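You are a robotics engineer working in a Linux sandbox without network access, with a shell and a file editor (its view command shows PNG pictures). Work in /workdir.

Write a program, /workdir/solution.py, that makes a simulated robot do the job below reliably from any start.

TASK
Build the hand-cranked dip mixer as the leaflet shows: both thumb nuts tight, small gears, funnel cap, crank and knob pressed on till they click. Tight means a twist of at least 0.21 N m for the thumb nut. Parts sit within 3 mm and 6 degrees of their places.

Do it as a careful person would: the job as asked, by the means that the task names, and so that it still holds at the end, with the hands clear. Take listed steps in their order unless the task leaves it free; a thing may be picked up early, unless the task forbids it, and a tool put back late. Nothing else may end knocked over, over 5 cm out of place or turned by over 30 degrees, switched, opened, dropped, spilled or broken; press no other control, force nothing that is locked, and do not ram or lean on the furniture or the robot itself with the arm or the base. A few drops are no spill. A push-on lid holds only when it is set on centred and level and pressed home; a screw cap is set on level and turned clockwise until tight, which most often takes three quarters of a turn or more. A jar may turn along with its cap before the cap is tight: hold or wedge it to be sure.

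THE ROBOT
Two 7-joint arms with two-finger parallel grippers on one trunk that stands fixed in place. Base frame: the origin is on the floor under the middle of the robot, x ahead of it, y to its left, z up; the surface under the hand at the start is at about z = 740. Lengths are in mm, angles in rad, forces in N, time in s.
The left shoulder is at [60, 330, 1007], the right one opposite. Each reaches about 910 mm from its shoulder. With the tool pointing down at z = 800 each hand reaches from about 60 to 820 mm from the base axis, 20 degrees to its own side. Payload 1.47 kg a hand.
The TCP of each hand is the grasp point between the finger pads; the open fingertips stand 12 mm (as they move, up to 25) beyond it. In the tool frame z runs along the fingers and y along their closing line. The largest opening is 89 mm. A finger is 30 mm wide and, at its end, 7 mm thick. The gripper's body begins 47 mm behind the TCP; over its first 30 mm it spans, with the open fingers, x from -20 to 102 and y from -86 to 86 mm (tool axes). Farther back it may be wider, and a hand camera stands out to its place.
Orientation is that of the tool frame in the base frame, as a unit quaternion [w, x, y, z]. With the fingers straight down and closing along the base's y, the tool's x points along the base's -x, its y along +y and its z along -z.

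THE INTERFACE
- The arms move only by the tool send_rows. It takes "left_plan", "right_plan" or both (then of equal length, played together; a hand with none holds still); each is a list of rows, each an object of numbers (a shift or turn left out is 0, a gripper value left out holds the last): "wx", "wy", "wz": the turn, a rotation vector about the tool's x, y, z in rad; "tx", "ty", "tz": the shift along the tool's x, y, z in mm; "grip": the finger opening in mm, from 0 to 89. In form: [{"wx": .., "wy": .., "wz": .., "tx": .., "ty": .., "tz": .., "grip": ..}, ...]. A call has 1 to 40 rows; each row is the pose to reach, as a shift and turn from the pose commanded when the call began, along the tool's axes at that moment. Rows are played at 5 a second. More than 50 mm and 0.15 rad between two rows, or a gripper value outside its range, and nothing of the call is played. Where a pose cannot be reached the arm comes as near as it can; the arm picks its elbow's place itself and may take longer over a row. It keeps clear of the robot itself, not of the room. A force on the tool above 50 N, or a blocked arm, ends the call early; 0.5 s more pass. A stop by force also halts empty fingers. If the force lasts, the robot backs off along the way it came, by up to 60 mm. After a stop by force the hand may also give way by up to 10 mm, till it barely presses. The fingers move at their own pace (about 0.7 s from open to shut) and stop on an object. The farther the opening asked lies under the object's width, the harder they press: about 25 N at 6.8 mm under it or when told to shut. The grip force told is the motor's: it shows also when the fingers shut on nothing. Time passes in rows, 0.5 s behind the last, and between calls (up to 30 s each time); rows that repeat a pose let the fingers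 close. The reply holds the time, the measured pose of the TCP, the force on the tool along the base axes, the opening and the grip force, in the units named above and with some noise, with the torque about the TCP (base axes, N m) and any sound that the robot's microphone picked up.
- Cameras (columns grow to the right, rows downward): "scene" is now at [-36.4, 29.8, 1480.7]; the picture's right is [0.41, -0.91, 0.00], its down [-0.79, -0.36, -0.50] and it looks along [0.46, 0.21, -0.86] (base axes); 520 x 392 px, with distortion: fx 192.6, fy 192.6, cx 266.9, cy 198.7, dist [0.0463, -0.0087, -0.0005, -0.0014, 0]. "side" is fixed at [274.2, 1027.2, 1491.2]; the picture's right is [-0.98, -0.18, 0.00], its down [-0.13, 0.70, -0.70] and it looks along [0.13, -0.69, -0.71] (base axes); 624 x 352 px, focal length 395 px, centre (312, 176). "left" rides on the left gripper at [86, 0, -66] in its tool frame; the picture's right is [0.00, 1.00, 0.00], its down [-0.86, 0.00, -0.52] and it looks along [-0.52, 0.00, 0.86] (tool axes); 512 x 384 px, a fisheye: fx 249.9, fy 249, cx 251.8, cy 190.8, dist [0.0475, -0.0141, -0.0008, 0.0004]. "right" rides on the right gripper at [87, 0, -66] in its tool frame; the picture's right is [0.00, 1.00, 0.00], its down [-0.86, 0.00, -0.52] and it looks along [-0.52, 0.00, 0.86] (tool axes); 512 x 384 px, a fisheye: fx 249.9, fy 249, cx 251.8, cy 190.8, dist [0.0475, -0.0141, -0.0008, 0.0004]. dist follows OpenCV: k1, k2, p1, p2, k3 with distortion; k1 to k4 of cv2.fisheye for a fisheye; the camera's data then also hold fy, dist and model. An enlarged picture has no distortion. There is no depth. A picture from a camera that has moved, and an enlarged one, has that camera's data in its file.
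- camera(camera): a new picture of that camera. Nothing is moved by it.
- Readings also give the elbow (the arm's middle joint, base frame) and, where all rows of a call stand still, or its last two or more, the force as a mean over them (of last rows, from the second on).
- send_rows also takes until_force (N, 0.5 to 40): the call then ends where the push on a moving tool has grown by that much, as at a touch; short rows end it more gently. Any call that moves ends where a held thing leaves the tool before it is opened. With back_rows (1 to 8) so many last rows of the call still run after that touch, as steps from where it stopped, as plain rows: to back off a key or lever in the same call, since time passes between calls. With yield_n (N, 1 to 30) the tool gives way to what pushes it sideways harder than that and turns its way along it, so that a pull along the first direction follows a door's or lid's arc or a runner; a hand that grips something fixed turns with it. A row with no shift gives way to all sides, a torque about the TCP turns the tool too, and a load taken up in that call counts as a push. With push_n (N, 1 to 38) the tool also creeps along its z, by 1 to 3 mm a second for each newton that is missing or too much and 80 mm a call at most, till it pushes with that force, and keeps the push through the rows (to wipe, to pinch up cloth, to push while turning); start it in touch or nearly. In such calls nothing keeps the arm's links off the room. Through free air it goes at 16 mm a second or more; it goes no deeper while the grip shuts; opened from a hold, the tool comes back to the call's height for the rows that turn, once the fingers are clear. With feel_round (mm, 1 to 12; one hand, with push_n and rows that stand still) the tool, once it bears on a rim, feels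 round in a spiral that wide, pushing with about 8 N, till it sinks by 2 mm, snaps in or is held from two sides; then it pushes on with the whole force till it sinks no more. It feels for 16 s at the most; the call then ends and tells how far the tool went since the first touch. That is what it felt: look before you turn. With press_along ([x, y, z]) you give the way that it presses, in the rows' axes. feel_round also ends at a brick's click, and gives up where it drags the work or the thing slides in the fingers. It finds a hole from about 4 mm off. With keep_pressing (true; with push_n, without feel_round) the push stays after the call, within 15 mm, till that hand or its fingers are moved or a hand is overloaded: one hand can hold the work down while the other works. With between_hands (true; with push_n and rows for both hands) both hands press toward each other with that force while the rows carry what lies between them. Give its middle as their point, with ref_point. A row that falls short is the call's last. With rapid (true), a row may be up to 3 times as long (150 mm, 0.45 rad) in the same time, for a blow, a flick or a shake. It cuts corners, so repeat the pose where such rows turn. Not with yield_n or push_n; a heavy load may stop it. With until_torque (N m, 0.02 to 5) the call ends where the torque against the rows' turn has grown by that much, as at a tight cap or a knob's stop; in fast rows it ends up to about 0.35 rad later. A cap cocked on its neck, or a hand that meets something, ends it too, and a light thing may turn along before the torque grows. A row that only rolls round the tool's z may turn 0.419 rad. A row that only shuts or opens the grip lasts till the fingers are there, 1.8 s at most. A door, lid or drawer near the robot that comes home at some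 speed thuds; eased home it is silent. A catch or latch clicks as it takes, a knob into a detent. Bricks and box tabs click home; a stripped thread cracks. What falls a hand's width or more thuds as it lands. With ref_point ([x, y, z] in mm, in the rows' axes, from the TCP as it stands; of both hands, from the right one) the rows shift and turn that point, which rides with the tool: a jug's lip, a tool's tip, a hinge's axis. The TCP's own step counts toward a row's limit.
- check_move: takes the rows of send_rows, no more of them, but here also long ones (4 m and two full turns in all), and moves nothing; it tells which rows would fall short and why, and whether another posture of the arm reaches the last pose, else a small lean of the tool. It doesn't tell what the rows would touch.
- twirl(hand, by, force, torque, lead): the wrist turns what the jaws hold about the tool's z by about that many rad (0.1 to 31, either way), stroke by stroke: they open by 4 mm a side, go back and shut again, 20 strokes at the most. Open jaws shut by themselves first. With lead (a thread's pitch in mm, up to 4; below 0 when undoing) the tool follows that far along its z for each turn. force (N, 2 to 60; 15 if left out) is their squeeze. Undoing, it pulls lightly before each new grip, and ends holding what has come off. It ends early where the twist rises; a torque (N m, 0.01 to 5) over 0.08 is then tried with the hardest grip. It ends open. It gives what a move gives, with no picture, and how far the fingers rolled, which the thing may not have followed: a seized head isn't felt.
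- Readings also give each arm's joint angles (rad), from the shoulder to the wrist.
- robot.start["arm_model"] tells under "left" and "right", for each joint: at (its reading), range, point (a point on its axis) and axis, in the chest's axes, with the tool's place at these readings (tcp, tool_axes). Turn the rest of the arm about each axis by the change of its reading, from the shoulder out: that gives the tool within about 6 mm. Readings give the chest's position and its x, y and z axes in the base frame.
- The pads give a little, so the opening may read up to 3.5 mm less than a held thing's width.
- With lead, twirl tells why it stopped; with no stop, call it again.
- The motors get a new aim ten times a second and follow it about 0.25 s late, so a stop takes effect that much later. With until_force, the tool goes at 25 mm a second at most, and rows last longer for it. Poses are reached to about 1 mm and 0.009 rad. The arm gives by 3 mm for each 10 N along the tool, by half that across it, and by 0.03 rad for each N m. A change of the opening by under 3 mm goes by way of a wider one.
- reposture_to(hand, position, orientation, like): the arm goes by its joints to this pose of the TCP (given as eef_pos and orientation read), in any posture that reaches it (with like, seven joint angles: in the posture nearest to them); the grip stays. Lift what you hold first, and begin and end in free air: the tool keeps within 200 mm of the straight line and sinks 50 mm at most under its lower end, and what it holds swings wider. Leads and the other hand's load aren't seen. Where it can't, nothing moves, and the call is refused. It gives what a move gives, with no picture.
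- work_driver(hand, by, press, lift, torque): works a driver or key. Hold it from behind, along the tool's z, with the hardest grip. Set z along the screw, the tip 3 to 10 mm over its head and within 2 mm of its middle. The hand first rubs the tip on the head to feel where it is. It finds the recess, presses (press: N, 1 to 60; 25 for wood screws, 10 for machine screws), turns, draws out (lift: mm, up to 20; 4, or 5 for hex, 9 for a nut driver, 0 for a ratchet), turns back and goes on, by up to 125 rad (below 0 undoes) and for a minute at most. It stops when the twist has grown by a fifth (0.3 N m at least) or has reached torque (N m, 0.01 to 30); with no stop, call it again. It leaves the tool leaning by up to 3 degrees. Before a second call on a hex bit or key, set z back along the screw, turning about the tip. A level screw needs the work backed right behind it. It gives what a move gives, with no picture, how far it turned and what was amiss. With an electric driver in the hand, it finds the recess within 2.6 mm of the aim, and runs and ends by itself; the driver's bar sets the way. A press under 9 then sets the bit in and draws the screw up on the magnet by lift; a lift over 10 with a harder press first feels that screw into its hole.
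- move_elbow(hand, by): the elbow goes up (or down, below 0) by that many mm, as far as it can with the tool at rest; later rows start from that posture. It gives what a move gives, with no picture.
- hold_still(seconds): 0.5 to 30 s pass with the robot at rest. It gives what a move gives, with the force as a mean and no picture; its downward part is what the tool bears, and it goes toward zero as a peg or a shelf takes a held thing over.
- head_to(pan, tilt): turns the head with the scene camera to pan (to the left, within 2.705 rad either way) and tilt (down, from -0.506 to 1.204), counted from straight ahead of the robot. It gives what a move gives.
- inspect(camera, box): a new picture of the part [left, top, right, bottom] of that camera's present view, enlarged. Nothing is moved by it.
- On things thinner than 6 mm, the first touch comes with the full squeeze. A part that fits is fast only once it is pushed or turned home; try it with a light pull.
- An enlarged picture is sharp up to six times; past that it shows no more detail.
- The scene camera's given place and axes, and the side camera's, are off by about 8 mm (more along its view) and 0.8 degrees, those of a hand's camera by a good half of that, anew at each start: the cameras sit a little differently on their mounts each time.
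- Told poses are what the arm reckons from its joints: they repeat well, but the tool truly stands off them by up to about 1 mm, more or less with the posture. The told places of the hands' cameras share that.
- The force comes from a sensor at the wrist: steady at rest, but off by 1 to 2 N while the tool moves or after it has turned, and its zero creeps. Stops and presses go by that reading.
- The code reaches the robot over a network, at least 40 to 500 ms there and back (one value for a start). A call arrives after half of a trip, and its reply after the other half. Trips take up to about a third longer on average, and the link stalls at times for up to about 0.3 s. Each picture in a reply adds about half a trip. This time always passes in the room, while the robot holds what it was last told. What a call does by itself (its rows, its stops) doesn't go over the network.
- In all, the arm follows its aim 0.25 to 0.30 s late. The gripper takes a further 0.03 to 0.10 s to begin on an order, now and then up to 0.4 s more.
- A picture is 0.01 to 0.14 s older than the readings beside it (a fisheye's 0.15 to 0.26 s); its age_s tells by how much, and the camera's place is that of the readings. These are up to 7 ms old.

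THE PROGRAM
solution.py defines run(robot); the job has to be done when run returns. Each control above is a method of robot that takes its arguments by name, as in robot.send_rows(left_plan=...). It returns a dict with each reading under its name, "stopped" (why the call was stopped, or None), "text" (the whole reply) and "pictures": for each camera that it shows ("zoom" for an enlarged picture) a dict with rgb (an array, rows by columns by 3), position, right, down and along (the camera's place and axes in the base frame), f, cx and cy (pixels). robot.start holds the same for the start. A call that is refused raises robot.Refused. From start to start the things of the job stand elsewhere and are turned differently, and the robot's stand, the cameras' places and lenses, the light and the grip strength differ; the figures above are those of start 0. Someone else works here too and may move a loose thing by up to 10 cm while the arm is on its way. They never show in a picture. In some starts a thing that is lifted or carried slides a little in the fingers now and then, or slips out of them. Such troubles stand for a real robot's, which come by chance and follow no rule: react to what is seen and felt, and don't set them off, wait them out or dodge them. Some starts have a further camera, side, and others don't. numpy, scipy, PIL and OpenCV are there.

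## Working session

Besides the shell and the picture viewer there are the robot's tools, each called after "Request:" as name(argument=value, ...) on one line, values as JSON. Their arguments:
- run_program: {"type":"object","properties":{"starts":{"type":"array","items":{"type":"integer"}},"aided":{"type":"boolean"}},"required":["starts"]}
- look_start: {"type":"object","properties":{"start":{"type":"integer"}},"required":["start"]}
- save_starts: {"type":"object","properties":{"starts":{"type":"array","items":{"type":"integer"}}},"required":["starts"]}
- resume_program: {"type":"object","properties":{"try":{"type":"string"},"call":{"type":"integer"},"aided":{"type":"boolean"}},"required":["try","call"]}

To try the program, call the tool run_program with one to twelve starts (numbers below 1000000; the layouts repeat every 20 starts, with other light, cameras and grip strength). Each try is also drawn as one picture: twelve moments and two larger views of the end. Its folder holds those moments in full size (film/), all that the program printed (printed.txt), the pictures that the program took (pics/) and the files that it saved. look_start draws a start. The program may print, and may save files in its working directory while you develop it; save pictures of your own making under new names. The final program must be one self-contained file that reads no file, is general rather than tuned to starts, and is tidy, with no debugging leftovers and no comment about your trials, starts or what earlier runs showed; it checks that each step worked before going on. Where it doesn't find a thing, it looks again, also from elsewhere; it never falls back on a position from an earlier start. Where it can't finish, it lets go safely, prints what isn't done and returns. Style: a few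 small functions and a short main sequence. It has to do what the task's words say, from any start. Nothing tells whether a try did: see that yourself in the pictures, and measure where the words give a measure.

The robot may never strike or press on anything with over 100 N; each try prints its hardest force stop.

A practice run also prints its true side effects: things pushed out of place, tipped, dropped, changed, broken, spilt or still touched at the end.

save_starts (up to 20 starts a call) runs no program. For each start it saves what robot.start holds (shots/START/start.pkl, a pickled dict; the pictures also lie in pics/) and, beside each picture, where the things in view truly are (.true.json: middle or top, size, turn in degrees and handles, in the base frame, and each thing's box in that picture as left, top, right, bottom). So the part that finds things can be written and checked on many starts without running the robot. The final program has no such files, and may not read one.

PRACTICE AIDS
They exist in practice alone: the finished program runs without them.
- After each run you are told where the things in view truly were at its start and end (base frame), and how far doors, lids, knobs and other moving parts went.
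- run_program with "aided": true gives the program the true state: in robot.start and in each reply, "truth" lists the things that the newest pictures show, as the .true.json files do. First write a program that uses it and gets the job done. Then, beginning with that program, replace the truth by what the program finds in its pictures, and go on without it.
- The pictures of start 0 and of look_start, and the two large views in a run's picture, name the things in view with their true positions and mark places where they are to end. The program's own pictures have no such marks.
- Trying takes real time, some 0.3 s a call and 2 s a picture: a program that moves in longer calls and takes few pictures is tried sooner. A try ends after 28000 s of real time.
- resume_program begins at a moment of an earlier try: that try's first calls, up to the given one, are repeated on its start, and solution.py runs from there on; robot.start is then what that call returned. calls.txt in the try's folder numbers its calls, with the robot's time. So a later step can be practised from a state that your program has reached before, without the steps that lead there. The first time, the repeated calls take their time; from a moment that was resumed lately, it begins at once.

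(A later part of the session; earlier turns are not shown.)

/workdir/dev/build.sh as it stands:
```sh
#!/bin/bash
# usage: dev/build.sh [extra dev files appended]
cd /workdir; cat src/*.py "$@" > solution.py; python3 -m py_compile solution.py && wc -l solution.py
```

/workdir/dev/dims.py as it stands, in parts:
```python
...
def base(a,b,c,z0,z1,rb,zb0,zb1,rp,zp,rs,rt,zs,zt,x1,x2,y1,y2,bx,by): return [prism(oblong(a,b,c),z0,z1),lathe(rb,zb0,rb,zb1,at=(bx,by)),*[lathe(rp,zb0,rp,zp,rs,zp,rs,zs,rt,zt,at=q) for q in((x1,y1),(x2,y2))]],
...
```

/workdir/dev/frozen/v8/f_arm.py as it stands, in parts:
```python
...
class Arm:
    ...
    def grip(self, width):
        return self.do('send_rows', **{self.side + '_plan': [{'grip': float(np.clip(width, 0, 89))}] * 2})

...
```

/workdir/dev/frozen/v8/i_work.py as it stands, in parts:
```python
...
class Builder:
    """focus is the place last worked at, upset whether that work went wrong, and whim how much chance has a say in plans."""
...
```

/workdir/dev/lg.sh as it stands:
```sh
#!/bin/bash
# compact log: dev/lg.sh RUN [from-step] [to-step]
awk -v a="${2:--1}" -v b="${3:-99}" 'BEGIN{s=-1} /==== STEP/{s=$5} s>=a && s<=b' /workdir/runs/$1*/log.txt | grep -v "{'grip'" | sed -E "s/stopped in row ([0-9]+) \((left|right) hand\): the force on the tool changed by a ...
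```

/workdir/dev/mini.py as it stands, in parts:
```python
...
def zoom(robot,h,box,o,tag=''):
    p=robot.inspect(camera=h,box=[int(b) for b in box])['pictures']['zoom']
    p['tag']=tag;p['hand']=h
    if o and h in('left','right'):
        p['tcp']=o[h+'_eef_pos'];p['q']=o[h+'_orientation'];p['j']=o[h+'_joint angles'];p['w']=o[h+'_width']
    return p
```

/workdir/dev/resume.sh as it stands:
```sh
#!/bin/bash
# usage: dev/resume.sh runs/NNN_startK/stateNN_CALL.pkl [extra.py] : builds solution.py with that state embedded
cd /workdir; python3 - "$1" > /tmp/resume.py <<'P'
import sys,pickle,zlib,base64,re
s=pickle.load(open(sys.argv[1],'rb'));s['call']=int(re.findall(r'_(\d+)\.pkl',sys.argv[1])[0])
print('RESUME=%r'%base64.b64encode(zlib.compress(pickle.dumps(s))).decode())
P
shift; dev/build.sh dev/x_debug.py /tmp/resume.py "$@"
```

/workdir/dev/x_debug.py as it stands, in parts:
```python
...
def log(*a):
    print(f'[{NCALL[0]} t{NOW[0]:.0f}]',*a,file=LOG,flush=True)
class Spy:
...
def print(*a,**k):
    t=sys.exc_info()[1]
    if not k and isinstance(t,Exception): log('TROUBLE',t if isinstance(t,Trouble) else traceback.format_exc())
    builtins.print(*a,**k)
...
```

```bash
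cd /workdir; cp solution.py dev/frozen/solution_v8.py; cmp solution.py runs/024_start156/solution.py && echo same; cat > /tmp/v.py <<'E'
import numpy as np
# base(x,y,yaw) deckyaw coveryaw ; ring bowl deck whisk whisk washer drive sleeve sleeve cover funnel gear gear nut nut
D={
158:'578 205 13 -167 -167;577 205 763;577 205 796;579 202 858;560 212 817;594 220 817;585 177 846;585 176 876;648 221 855;508 190 855;579 202 878;571 241 865;594 219 856;559 212 856;648 221 880;507 189 880',
145:'445 170 -90 -90 -90;445 170 763;445 170 796;449 170 858;434 187 817;436 153 817;476 170 846;476 170 876;446 98 855;445 242 855;449 170 878;409 169 865;435 187 856;435 153 856;445 98 880;445 242 880',
142:'493 225 86 -94 -94;493 225 763;494 225 796;497 224 858;481 207 817;485 244 817;524 222 846;524 222 876;498 298 855;488 153 855;498 224 878;457 228 865;481 208 856;485 243 856;498 297 880;488 153 880',
143:'507 111 -85 -85 -85;507 111 763;507 110 796;510 112 858;494 127 817;498 92 817;536 114 846;537 114 876;500 183 855;513 39 855;511 111 878;471 109 865;498 92 856;494 127 856;513 39 880;500 182 880',
144:'404 203 -83 -83 -84;404 204 763;405 205 796;407 202 858;396 183 817;391 217 817;434 205 846;434 205 876;411 131 855;395 275 855;408 203 878;368 199 865;396 183 856;390 218 856;412 131 880;395 275 880',
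146:'531 66 -91 -91 -91;531 66 763;531 66 796;535 66 858;521 84 817;521 49 817;561 66 846;561 66 876;530 -6 855;533 138 855;536 66 878;495 67 865;520 84 856;521 49 856;533 138 880;530 -6 880',
147:'447 111 78 -102 -102;447 111 763;448 112 796;452 109 858;435 95 817;441 129 817;478 104 846;478 104 876;432 40 855;461 182 855;452 111 878;412 118 865;441 129 856;435 94 856;462 182 880;432 41 880',
149:'400 173 -94 -94 -94;401 173 763;401 172 796;404 172 858;392 191 817;389 155 817;430 171 846;430 170 876;395 100 855;405 245 855;405 173 878;364 176 865;389 156 856;392 191 856;406 244 880;395 101 880',
151:'494 152 -85 -85 -86;494 151 763;494 150 796;499 152 858;485 133 817;484 168 817;525 155 846;525 154 876;500 81 855;489 223 855;499 152 878;459 148 865;484 168 856;485 133 856;500 80 880;489 224 880',
152:'445 220 -90 -90 -90;445 220 763;444 220 796;449 219 858;435 201 817;436 238 817;476 220 845;476 220 876;446 292 855;446 148 855;449 221 878;409 220 865;436 237 856;435 202 856;445 292 880;445 148 880',
154:'524 207 -95 -95 -95;524 207 763;524 207 796;528 207 858;512 191 817;515 227 817;554 205 846;554 204 876;518 136 855;531 279 855;529 207 878;488 211 865;515 227 856;512 192 856;518 135 880;531 279 880',
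156:'398 98 -90 -90 -90;399 98 763;399 99 796;402 98 858;388 116 817;388 80 817;429 98 846;429 97 876;398 170 855;398 27 855;402 98 878;362 98 865;387 80 856;388 116 856;398 26 880;398 170 880'}
N=[('ring',0,0,763),('bowl',0,0,796),('deck',0,4,858),('whisk',17.5,-10,817),('whisk',17.5,-10,817),('washer',0,30.7,845.6),('drive',0,30.7,876),('sleeve',72,0,855),('sleeve',72,0,855),('cover',0,4.3,878),('funnel',0,-36,865),('gear',17.5,-10,856),('gear',17.5,-10,856),('nut',72,0,880),('nut',72,0,880)]
for s,t in D.items():
    h,*P=[np.array(r.split(),float) for r in t.split(';')];a=np.radians(h[2]+180*round((h[3]-h[2])/180));R=np.array([[np.cos(a),np.sin(a)],[-np.sin(a),np.cos(a)]])
    e=[(np.linalg.norm([abs((R@(p[:2]-h[:2]))[0])-x,(R@(p[:2]-h[:2]))[1]-y,p[2]-z]),n) for p,(n,x,y,z) in zip(P,N)]
    print(s,'largest offset %.1f mm (%s)'%max(e),'plate turn',max(abs((v-h[2]+90)%180-90) for v in h[3:]))
E
python3 /tmp/v.py; python3 -c "
from PIL import Image;import glob
print(Image.open('runs/024_start156/film.png').size,[ (f,Image.open(f).size) for f in sorted(glob.glob('runs/024_start156/film/*'))][-2:])"; ls runs/024_start156/pics | tail -4
```

```text
same
158 largest offset 2.0 mm (washer) plate turn 0.0
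145 largest offset 1.1 mm (whisk) plate turn 0.0
142 largest offset 1.5 mm (whisk) plate turn 0.0
143 largest offset 1.7 mm (washer) plate turn 0.0
144 largest offset 2.3 mm (whisk) plate turn 1.0
146 largest offset 1.3 mm (gear) plate turn 0.0
147 largest offset 2.4 mm (gear) plate turn 0.0
149 largest offset 1.4 mm (bowl) plate turn 0.0
151 largest offset 2.0 mm (bowl) plate turn 1.0
152 largest offset 1.5 mm (whisk) plate turn 0.0
154 largest offset 1.8 mm (whisk) plate turn 0.0
156 largest offset 1.4 mm (bowl) plate turn 0.0
(1280, 1000) [('runs/024_start156/film/10_1361s.png', (640, 400)), ('runs/024_start156/film/11_1599s.png', (640, 400))]
994_zoom.json
994_zoom.png
997_zoom.json
997_zoom.png
```

View /workdir/runs/024_start151/film.png

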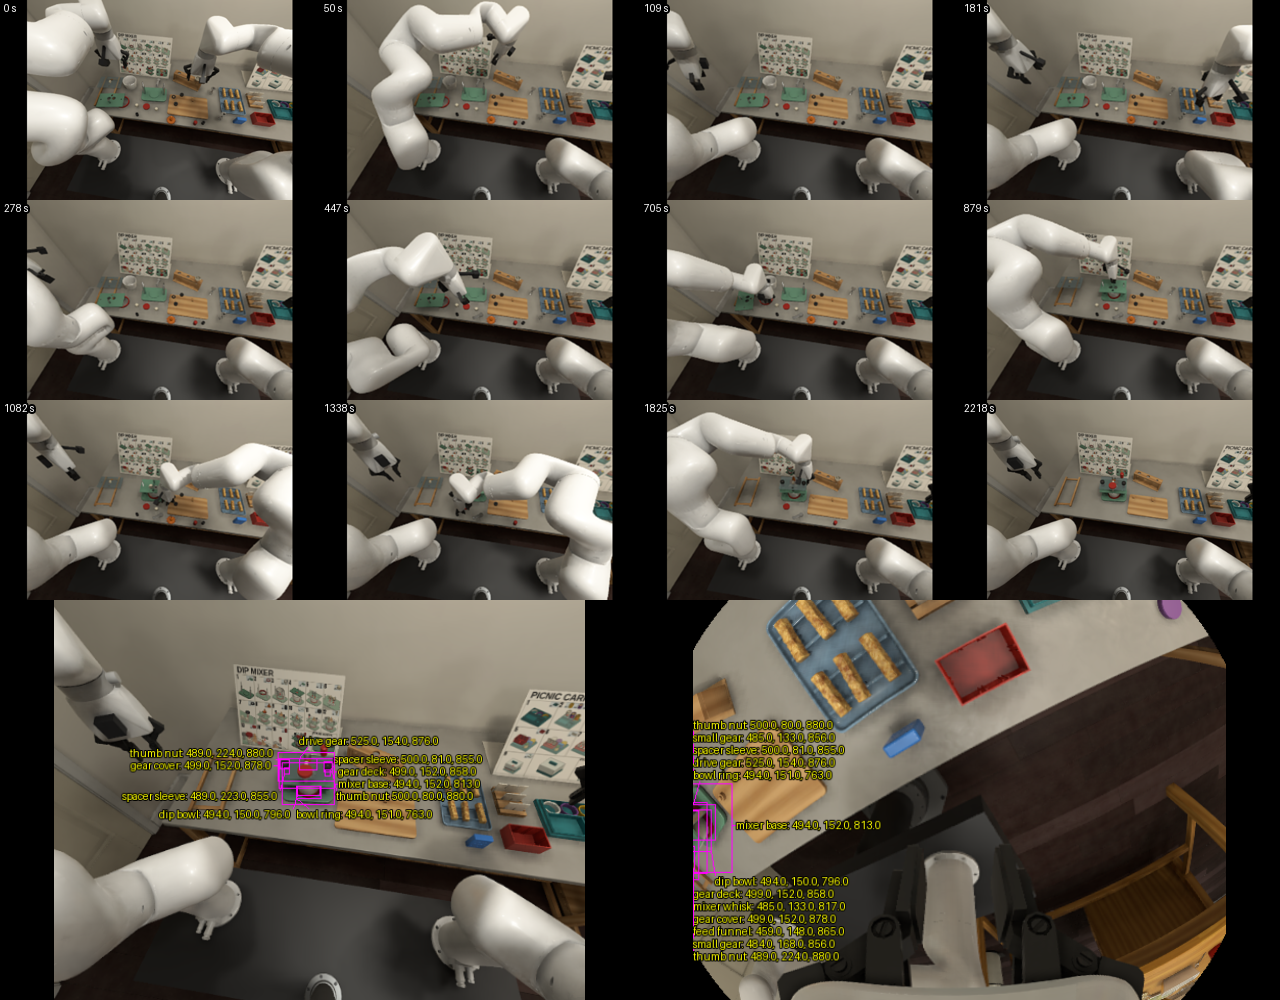

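```bash
cd /workdir; python3 - <<'E'
import cv2,glob,re,numpy as np,os
S=[158,145,142,143,144,146,147,149,151,152,154,156];A=[];B=[]
for s in S:
    fs=sorted(glob.glob(f'runs/024_start{s}/pics/*zoom.png'),key=lambda f:int(os.path.basename(f).split('_')[0]))
    for f in fs[-2:]:
        im=cv2.resize(cv2.imread(f),(260,260),interpolation=cv2.INTER_AREA);cv2.putText(im,f'{s} {os.path.basename(f)[:4]}',(4,16),0,.55,(0,255,255),2);A.append(im)
    im=cv2.imread(sorted(glob.glob(f'runs/024_start{s}/film/*'))[-1]);im=cv2.resize(im[90:250,210:410],(400,320),interpolation=cv2.INTER_CUBIC);cv2.putText(im,str(s),(4,16),0,.55,(0,255,255),2);B.append(im)
cv2.imwrite('dev/o.png',np.vstack([np.hstack(A[i:i+6]) for i in range(0,24,6)]))
cv2.imwrite('dev/o2.png',np.vstack([np.hstack(B[i:i+4]) for i in range(0,12,4)]))
E
for s in 158 145 142 143 144 146 147 149 151 152 154 156; do echo -n "$s twirls $(grep -c twirl runs/024_start$s/calls.txt) calls $(wc -l < runs/024_start$s/calls.txt); "; done
```

```text
158 twirls 6 calls 1243; 145 twirls 10 calls 974; 142 twirls 6 calls 902; 143 twirls 6 calls 966; 144 twirls 6 calls 1001; 146 twirls 6 calls 1086; 147 twirls 6 calls 1115; 149 twirls 6 calls 983; 151 twirls 6 calls 1330; 152 twirls 6 calls 1014; 154 twirls 6 calls 1035; 156 twirls 6 calls 989; 
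```

View /workdir/dev/o.png

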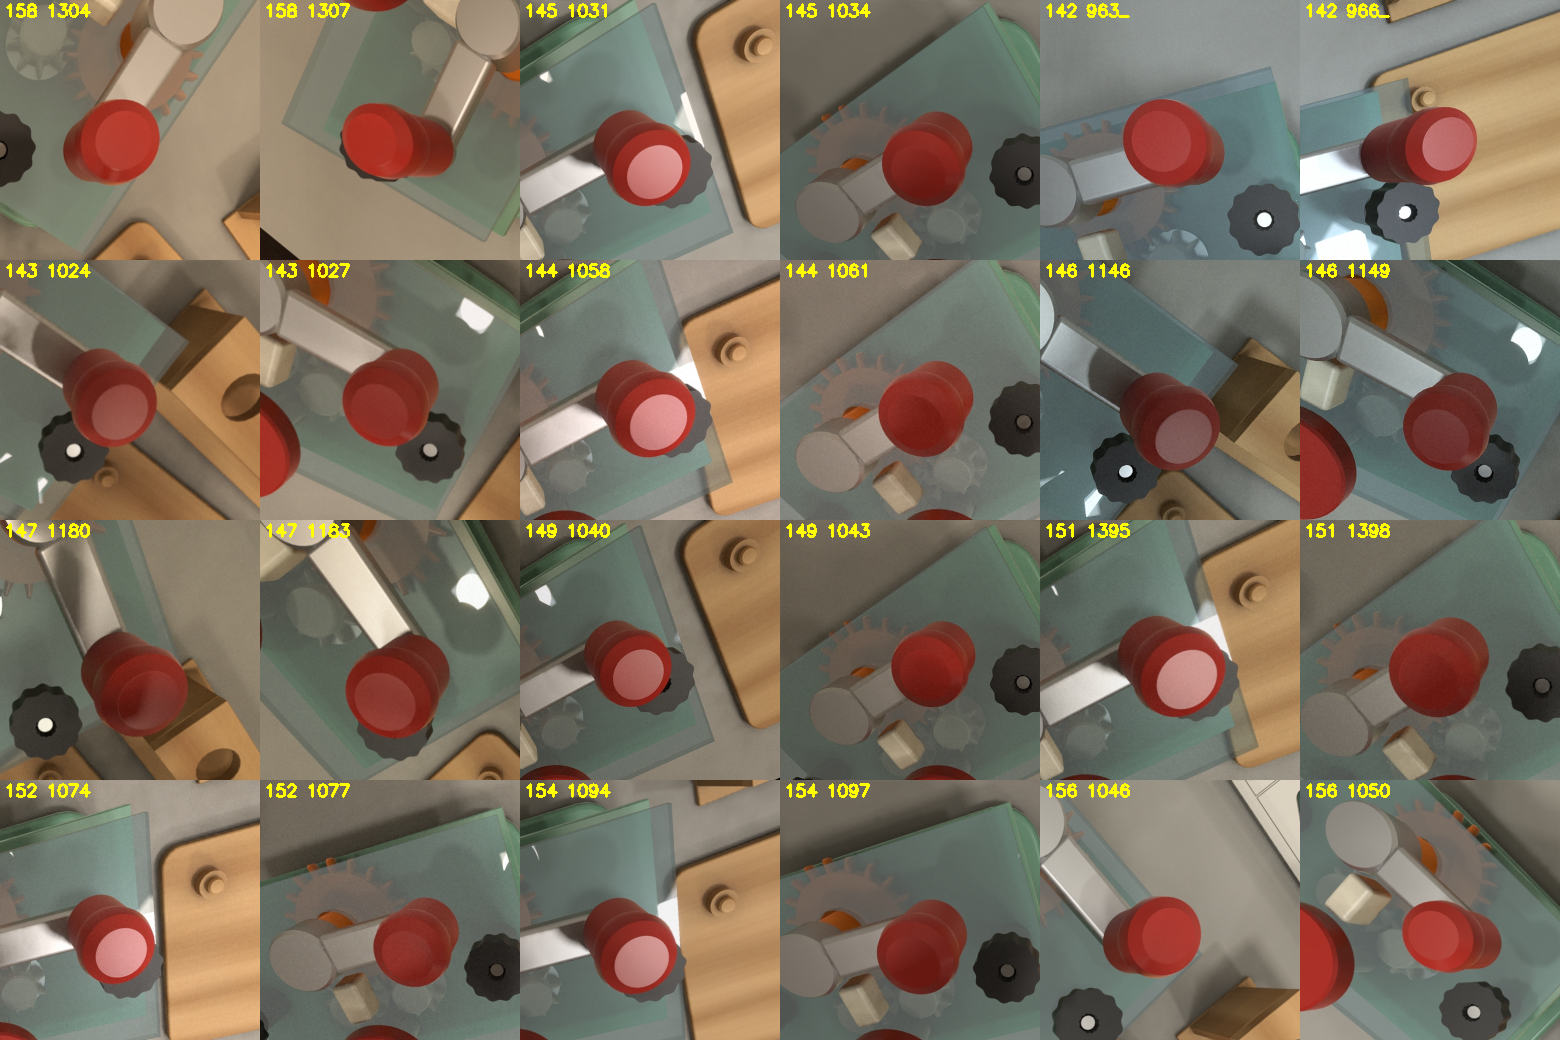

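View /workdir/dev/o2.png

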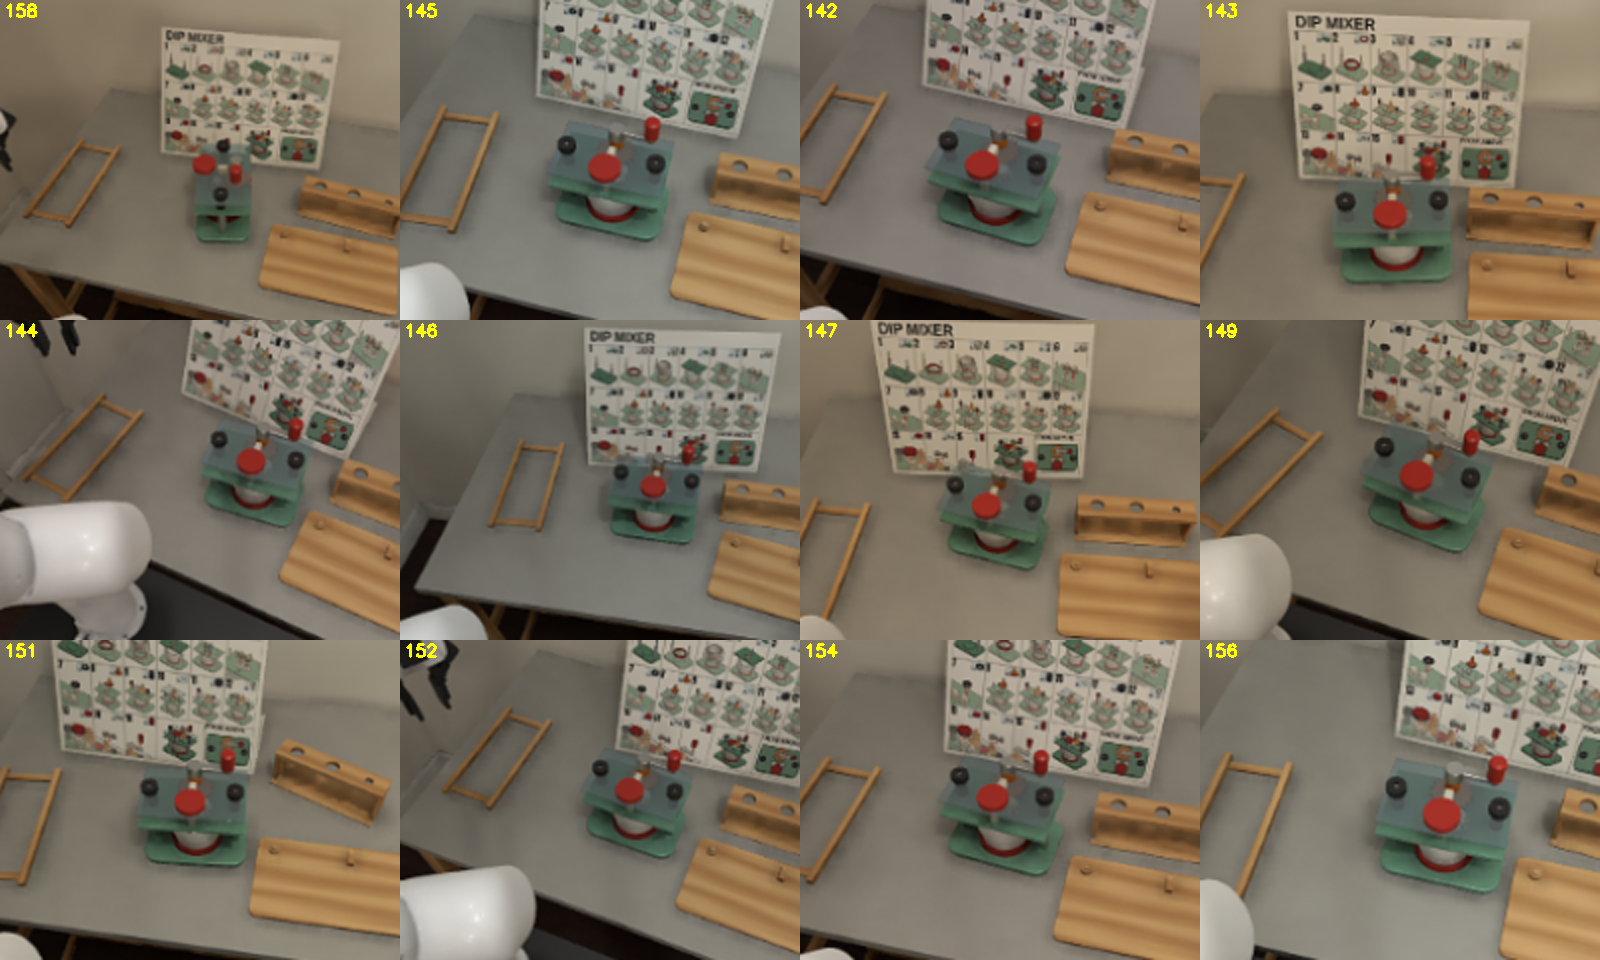

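```bash
cd /workdir; grep -n -B1 twirl runs/024_start145/calls.txt | tr '\n' ';' | cut -c1-900; echo; grep -h twirl runs/021_start1{21,30,37}/log.txt | sed -E "s/.*(\[[0-9]+ t[0-9]+\]).*-> (\[[^]]*\]).*g [0-9.]+ (.*)/\1 \2 \3/" | cut -c1-260 | head -12; for s in 158 142 143 144 146 147 149 151 152 154 156; do grep -B1 twirl runs/024_start$s/calls.txt | awk -v s=$s '/twirl/{printf "%d ",$2-p} /^[0-9]/{p=$2} END{print " ("s")"}'; done
```

```text
682-682 887.8 s send_rows;683:683 949.8 s twirl;684:684 1010.9 s twirl;685:685 1044.2 s twirl;--;724-724 1090.0 s send_rows;725:725 1138.7 s twirl;726:726 1140.8 s twirl;727:727 1142.9 s twirl;--;771-771 1199.8 s send_rows;772:772 1235.8 s twirl;--;788-788 1257.2 s send_rows;789:789 1319.3 s twirl;790:790 1379.0 s twirl;791:791 1412.8 s twirl;

[731 t1008] [444.3 141.4 908.8] {'fingers rolled': 18.5, 'strokes': 7}  ['fingers rolled: 18.5', 'strokes: 7']
[732 t1069] [444.5 142.  905.9] {'fingers rolled': 15.708, 'strokes': 6}  ['fingers rolled: 15.708', 'strokes: 6']
[733 t1102] [444.7 142.2 905.1] {'fingers rolled': 3.613, 'strokes': 4} the twist at the wrist rose to the torque asked for ['fingers rolled: 3.613', 'strokes: 4']
[773 t1210] [443.4  -1.8 906.8] {'fingers rolled': 18.5, 'strokes': 7}  ['fingers rolled: 18.5', 'strokes: 7']
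[774 t1269] [443.2  -3.4 903.9] {'fingers rolled': 15.708, 'strokes': 6}  ['fingers rolled: 15.708', 'strokes: 6']
[775 t1302] [443.4  -2.8 903.4] {'fingers rolled': 3.613, 'strokes': 4} the twist at the wrist rose to the torque asked for ['fingers rolled: 3.613', 'strokes: 4']
[837 t1412] [395.9  91.  910.4] {'fingers rolled': 18.326, 'strokes': 7}  ['fingers rolled: 18.326', 'strokes: 7']
[838 t1474] [395.5  90.1 907.8] {'fingers rolled': 15.708, 'strokes': 6}  ['fingers rolled: 15.708', 'strokes: 6']
[839 t1508] [395.8  90.7 907.3] {'fingers rolled': 3.595, 'strokes': 4} the twist at the wrist rose to the torque asked for ['fingers rolled: 3.595', 'strokes: 4']
[879 t1626] [393.9 -53.3 908.7] {'fingers rolled': 18.5, 'strokes': 7}  ['fingers rolled: 18.5', 'strokes: 7']
[880 t1687] [393.8 -53.1 905.2] {'fingers rolled': 15.708, 'strokes': 6}  ['fingers rolled: 15.708', 'strokes: 6']
[881 t1720] [393.6 -53.2 904.4] {'fingers rolled': 3.595, 'strokes': 4} the twist at the wrist rose to the torque asked for ['fingers rolled: 3.595', 'strokes: 4']
61 59 32 62 60 33  (158)
62 60 33 62 60 33  (142)
62 60 33 62 59 33  (143)
64 61 24 63 61 33  (144)
62 60 24 63 59 24  (146)
63 61 34 62 61 33  (147)
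64 60 24 64 60 34  (149)
62 60 33 62 60 33  (151)
63 60 34 62 60 33  (152)
62 60 33 61 61 33  (154)
61 60 33 63 60 33  (156)
```

```bash
cd /workdir; sed -n '715,740p' runs/024_start145/calls.txt | tr '\n' ';'; python3 - <<'E'
import cv2,glob,re,numpy as np,os
calls=[l.split() for l in open('runs/024_start145/calls.txt')];ins=[c for c in calls if c[-1]=='inspect']
fs=sorted(glob.glob('runs/024_start145/pics/*zoom.png'),key=lambda f:int(os.path.basename(f).split('_')[0]));print(len(ins),len(fs))
A=[]
for c,f in zip(ins,fs):
    if 1065<float(c[1])<1150 or 1185<float(c[1])<1255:
        im=cv2.resize(cv2.imread(f),(300,300),interpolation=cv2.INTER_AREA);cv2.putText(im,f'{c[0]} t{c[1]}',(4,16),0,.55,(0,255,255),2);A.append(im)
while len(A)%5: A.append(A[0]*0)
cv2.imwrite('dev/o.png',np.vstack([np.hstack(A[i:i+5]) for i in range(0,len(A),5)]))
E
```

```text
715 1079.7 s inspect;716 1080.8 s reposture_to;717 1081.9 s hold_still;718 1082.0 s inspect;719 1083.7 s reposture_to;720 1084.8 s hold_still;721 1084.9 s inspect;722 1086.2 s send_rows;723 1087.0 s send_rows;724 1090.0 s send_rows;725 1138.7 s twirl;726 1140.8 s twirl;727 1142.9 s twirl;728 1144.2 s send_rows;729 1145.5 s send_rows;730 1147.1 s reposture_to;731 1148.2 s hold_still;732 1148.3 s inspect;733 1149.3 s reposture_to;734 1150.4 s hold_still;735 1150.7 s inspect;736 1153.1 s reposture_to;737 1155.5 s reposture_to;738 1157.3 s reposture_to;739 1159.6 s reposture_to;740 1161.0 s send_rows;220 220
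```

View /workdir/dev/o.png

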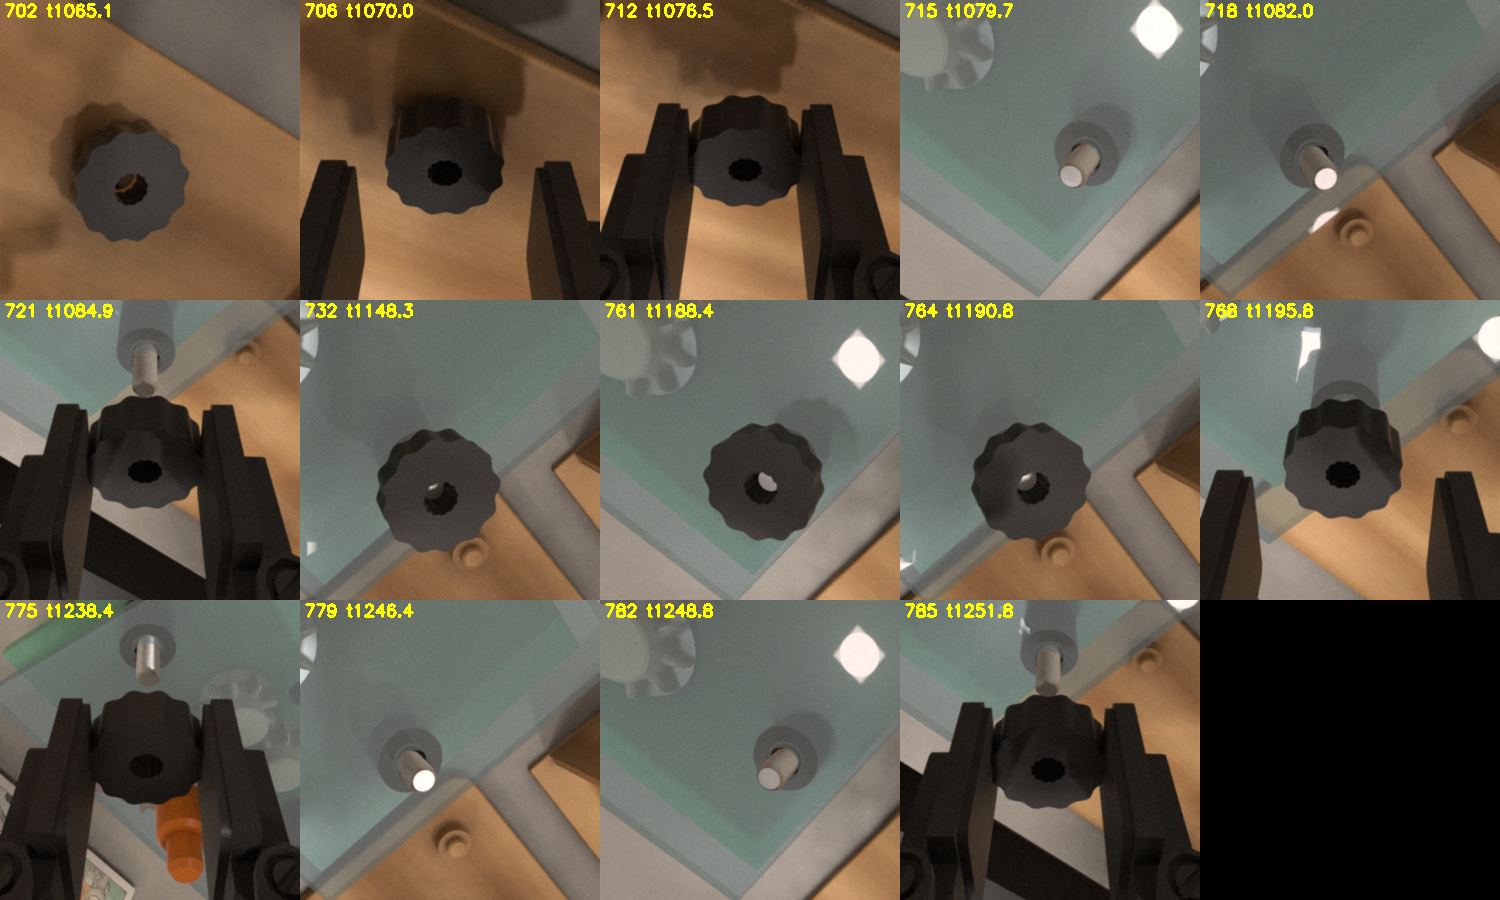

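```bash
cd /workdir; cat > dev/x_cap.py <<'E'
_t=Builder.take
def t(self,arm,tool,grip,thing):
    log('CALL take',grip.slant,grip.width,tool[:3,3],tool[:3,2]);_t(self,arm,tool,grip,thing)
Builder.take=t
_d=Builder.drag
def d(self,thing):
    log('CALL drag',thing.centre);_d(self,thing)
Builder.drag=d
_ga=Spy.__getattr__
def ga(s,name):
    if NCALL[0]>1240: raise KeyboardInterrupt
    return _ga(s,name)
Spy.__getattr__=ga
E
dev/resume.sh runs/021_start125/state16_937.pkl dev/x_cap.py
```

```text
1734 solution.py
```

Request:
resume_program(try="021_start125", call=937)

```text
start 125: the program ran to its end; ended at 2072 s after 304 calls; force stops 0; side effects: none; picture: runs/025_start125/film.png
truly, at the start (base frame, mm): mixer base middle [445.0, 170.0, 813.0], turned -90.0 degrees; bowl ring middle [294.0, 112.0, 747.0], turned -21.0 degrees; dip bowl middle [527.0, 345.0, 775.0], turned -92.0 degrees; gear deck middle [340.0, 404.0, 774.0], turned -171.0 degrees; mixer whisk middle [517.0, 40.0, 785.0], turned -85.0 degrees; mixer whisk middle [632.0, -112.0, 785.0], turned 121.0 degrees; thrust washer middle [435.0, 3.0, 761.0], turned -90.0 degrees; drive gear middle [426.0, -237.0, 778.0], turned 11.0 degrees; spacer sleeve middle [603.0, 165.0, 752.0], turned -59.0 degrees; spacer sleeve middle [353.0, 275.0, 752.0], turned 171.0 degrees; gear cover middle [588.0, 525.0, 765.0], turned 49.0 degrees; feed funnel middle [532.0, -183.0, 811.0], turned -89.0 degrees; small gear middle [260.0, -22.0, 749.0], turned -39.0 degrees; small gear middle [609.0, 9.0, 749.0], turned -149.0 degrees; thumb nut middle [434.0, -54.0, 758.0], turned 178.0 degrees; thumb nut middle [425.0, -105.0, 758.0], turned -99.0 degrees
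truly, at the end (base frame, mm): mixer base middle [445.0, 170.0, 813.0], turned -90.0 degrees; bowl ring middle [445.0, 170.0, 763.0], turned -9.0 degrees; dip bowl middle [444.0, 171.0, 796.0], turned 146.0 degrees; gear deck middle [449.0, 170.0, 858.0], turned -90.0 degrees; mixer whisk middle [436.0, 152.0, 817.0], turned -87.0 degrees; drive gear middle [476.0, 170.0, 876.0], turned 38.0 degrees; spacer sleeve middle [444.0, 242.0, 855.0], turned -14.0 degrees; spacer sleeve middle [444.0, 98.0, 855.0], turned 66.0 degrees; gear cover middle [450.0, 170.0, 878.0], turned -90.0 degrees; feed funnel middle [410.0, 169.0, 865.0], turned -91.0 degrees; small gear middle [436.0, 187.0, 856.0], turned -10.0 degrees; small gear middle [436.0, 152.0, 856.0], turned -137.0 degrees; thumb nut middle [445.0, 98.0, 880.0], turned -162.0 degrees; thumb nut middle [445.0, 242.0, 880.0], turned -68.0 degrees; mixer crank middle [492.0, 65.0, 759.0], turned -120.0 degrees; mixer knob middle [446.0, -163.0, 766.0], turned 117.0 degrees
1554 s: the crank cannot be taken where it was
1578 s: the crank cannot be taken where it was
1708 s: the crank cannot be taken where it was
2034 s: the crank cannot be taken where it was
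ile "solution.py", line 585, in do
    reply = self.read(getattr(self.robot, control)(**arguments))
                      ~~~~~~~^^^^^^^^^^^^^^^^^^^^^
  File "solution.py", line 1732, in ga
    if NCALL[0]>1240: raise KeyboardInterrupt
                      ^^^^^^^^^^^^^^^^^^^^^^^
KeyboardInterrupt

calls 1241 t 2072.1
```

```bash
cd /workdir; cp dev/frozen/solution_v8.py solution.py; W=200 dev/lg.sh 025_start125 | grep -v "fit#" | grep -v "None$" | grep -v -E "MIXER|faint \[\]|CALL recover" | head -90
```

```text
[939] ==== STEP 16 crank
[939] CALL set_aside crank
[939] choose crank 2.7s left cost 13.4 tilt inf w 7.500000000000002 G [38.87 -30.72 15.]
[947] TROUBLE the crank cannot be taken where it was
[947] CALL scan [484.11 73.97 764.45]
[963] update 5 3s missing [] new []
[963] ==== STEP 16 crank
[963] CALL set_aside crank
[963] TROUBLE the crank cannot be taken where it was
[963] CALL scan [484.11 73.97 764.45]
[978] update 5 3s missing [] new []
[978] ==== STEP 16 crank
[978] CALL set_aside crank
[978] choose crank 2.5s left cost 12.6 tilt inf w 26.0 G [61.35 -24.95 24.25]
[986] CALL drag [483.78 74.83 763.11]
[1007] l 4 {tx: 2.34, ty: 0.37, tz: 18.48} {uf: 5} -> [454.9 39.4 794.] F [0. 0. -0.1] M [0.01 -0.01 0.] w 0.0 
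[1008] l 10 {tx: -8.18, ty: -0.35, tz: 4.74} {uf: 3} -> [455.1 40.7 784.8] F [0. 0. -0.1] M [0.01 0. 0.] w 0.0 
[1009] l 1 {tx: -1.6, tz: 0.82} -> [455.1 40.5 782.8] F [0.2 0.1 -0.4] M [0.04 -0.02 0.03] w 0.0 
[1010] l 14 {tx: -18.07, ty: 38.92, tz: -34.41} {uf: 10} -> [455.3 -14.9 782.6] F [0. 0.3 0.2] M [-0.04 0.02 -0.03] w 0.0 
[1011] l 1 {tx: 7.13, tz: -3.63} -> [455. -14.3 790.7] F [-0.2 0. 0.2] M [-0.02 0.01 -0.02] w 0.0 
[1011] TROUBLE the crank cannot be taken where it was
[1013] l 4 {tz: -25.0} -> [439.5 -30.9 802.1] F [-0.1 0.2 0.2] M [-0.03 0.01 -0.03] w 7.9 
[1013] CALL scan [455. -14.3 790.7]
[1035] update 5 10s missing [crank] new []
[1035] faint [(crank, [490, 61, 769], 17, 0.055), (crank, [478, 57, 761], 88, 0.054)]
[1035] CALL bears_out crank
[1043] CALL bears_out crank
[1049] ==== STEP 16 crank
[1049] CALL sweep
[1149] update 32 39s missing [crank] new []
[1149] CALL scan [444.95 240.28 813.19]
[1164] update 5 11s missing [crank] new []
[1164] CALL scan [445.33 100.44 812.81]
[1182] update 5 12s missing [crank] new []
[1182] faint [(crank, [488, 63, 762], 101, 0.043), (crank, [510, 105, 768], 81, 0.042), (crank, [485, 58, 759], 101, 0.039), (crank, [478, 68, 767], 17, 0.018)]
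[1182] CALL bears_out crank
[1188] CALL set_aside crank
[1188] CALL drag [489.23 63.58 760.38]
[1206] r 4 {tx: 2.56, ty: 0.07, tz: 17.93} {uf: 5} -> [486.2 65.9 802.2] F [0.4 0. 0.5] M [-0.04 0.02 0.04] w 0.0 
[1207] r 11 {tx: -6.48, ty: 0.25, tz: 8.26} {uf: 3} -> [486. 65.6 799.] F [-0.5 -0.1 0.4] M [-0.03 -0.03 -0.02] w 0.0 STOP7
[1208] r 1 {tx: -1.04, tz: 1.47} -> [486.2 65.8 799.] F [-1.4 -1.1 3.7] M [0. -0.01 0.] w 0.0 
[1209] r 14 {tx: -32.1, ty: 38.76, tz: -22.2} {uf: 10} -> [536.5 45.3 797.2] F [-0.1 0.1 0.] M [-0.01 -0.01 -0.01] w 0.0 
[1210] r 1 {tx: 4.62, ty: -0.02, tz: -6.53} -> [536.7 45.4 803.7] F [-0.3 0.1 -0.5] M [0.01 -0.01 -0.02] w 0.0 
[1210] TROUBLE the crank cannot be taken where it was
[1212] r 9 {tz: -70.0} -> [552.2 7.8 862.2] F [0.1 -0.1 -0.2] M [0.02 0.02 0.01] w 7.9 
[1212] CALL scan [536.7 45.4 803.7]
[1231] update 5 3s missing [] new []
[1231] ==== STEP 16 crank
[1231] CALL sweep
[1241] Traceback (most recent call last):
 File "solution.py", line 1718, in run
 try: _run(Spy(robot))
 ~~~~^^^^^^^^^^^^
 File "solution.py", line 1616, in run
 while to_do and builder.persist(builder.build_in, to_do[0]):
 ~~~~~~~~~~~~~~~^^^^^^^^^^^^^^^^^^^^^^^^^^^^
 File "solution.py", line 1599, in persist
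 action(*arguments)
 ~~~~~~^^^^^^^^^^^^
 File "solution.py", line 1714, in <lambda>
 done=[t.step for t in self.scene.things];self.build_in=lambda step:None if step in done else Builder.build_in(self,step)
 ~~~~~~~~~~~~~~~~^^^^^^^^^^^
 File "solution.py", line 1701, in build_in
 _build(self,step);t=[t for t in self.scene.things if t.step==step][0];B=self.scene.of(base)[0].T;D=inv(B@pose(step.place))@t.T
 ~~~~~~^^^^^^^^^^^
 File "solution.py", line 1550, in build_in
 arm = self.fetch_for(step)
 File "solution.py", line 1489, in fetch_for
 self.search(step.kind)
 ~~~~~~~~~~~^^^^^^^^^^^
 File "solution.py", line 1472, in search
 self.take_stock(self.sweep())
 ~~~~~~~~~~^^
 File "solution.py", line 1688, in _w
 log(CALL,_n,*[getattr(x,kind,None) or getattr(x,side,x) for x in a[:1]]);return _f(self,*a)
 ~~^^^^^^^^^
 File "solution.py", line 1224, in sweep
 return self.glances(((x, y), (ahead, y)) for k, y in enumerate((-360, -220, -80, 60, 200, 340, 480, 620))
 ~~~~~~~~~~~~^^^^^^^^^^^^^^^^^^^^^^^^^^^^^^^^^^^^^^^^^^^^^^^^^^^^^^^^^^^^^^^^^^^^^^^^^^^^^^^^^^^^^^
 for x, ahead in rows[::(-1) ** k])
 ^^^^^^^^^^^^^^^^^^^^^^^^^^^^^^^^^^
 File "solution.py", line 1219, in glances
 views.append(arm.look(target, 0.455 * np.linalg.norm(target - eye)))
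 ~~~~~~~~^^^^^^^^^^^^^^^^^^^^^^^^^^^^^^^^^^^^^^^^^^^^^^
 File "solution.py", line 657, in look
 self.do(hold_still, seconds=0.5)
 ~~~~~~~^^^^^^^^^^^^^^^^^^^^^^^^^^^
 File "solution.py", line 585, in do
 reply = self.read(getattr(self.robot, control)(**arguments))
 ~~~~~~~^^^^^^^^^^^^^^^^^^^^^
```

```bash
cd /workdir && cmp solution.py runs/024_start156/solution.py && echo same && python3 -m py_compile solution.py && wc -l solution.py && grep -nE "open\(|pickle|np\.load|imwrite|truth|start[0-9]" solution.py | head; ls runs | tail -20
```

```text
same
1619 solution.py
021_start133
021_start135
021_start137
021_start138
021_start139
022_start125
023_start125
024_start142
024_start143
024_start144
024_start145
024_start146
024_start147
024_start149
024_start151
024_start152
024_start154
024_start156
024_start158
025_start125
```

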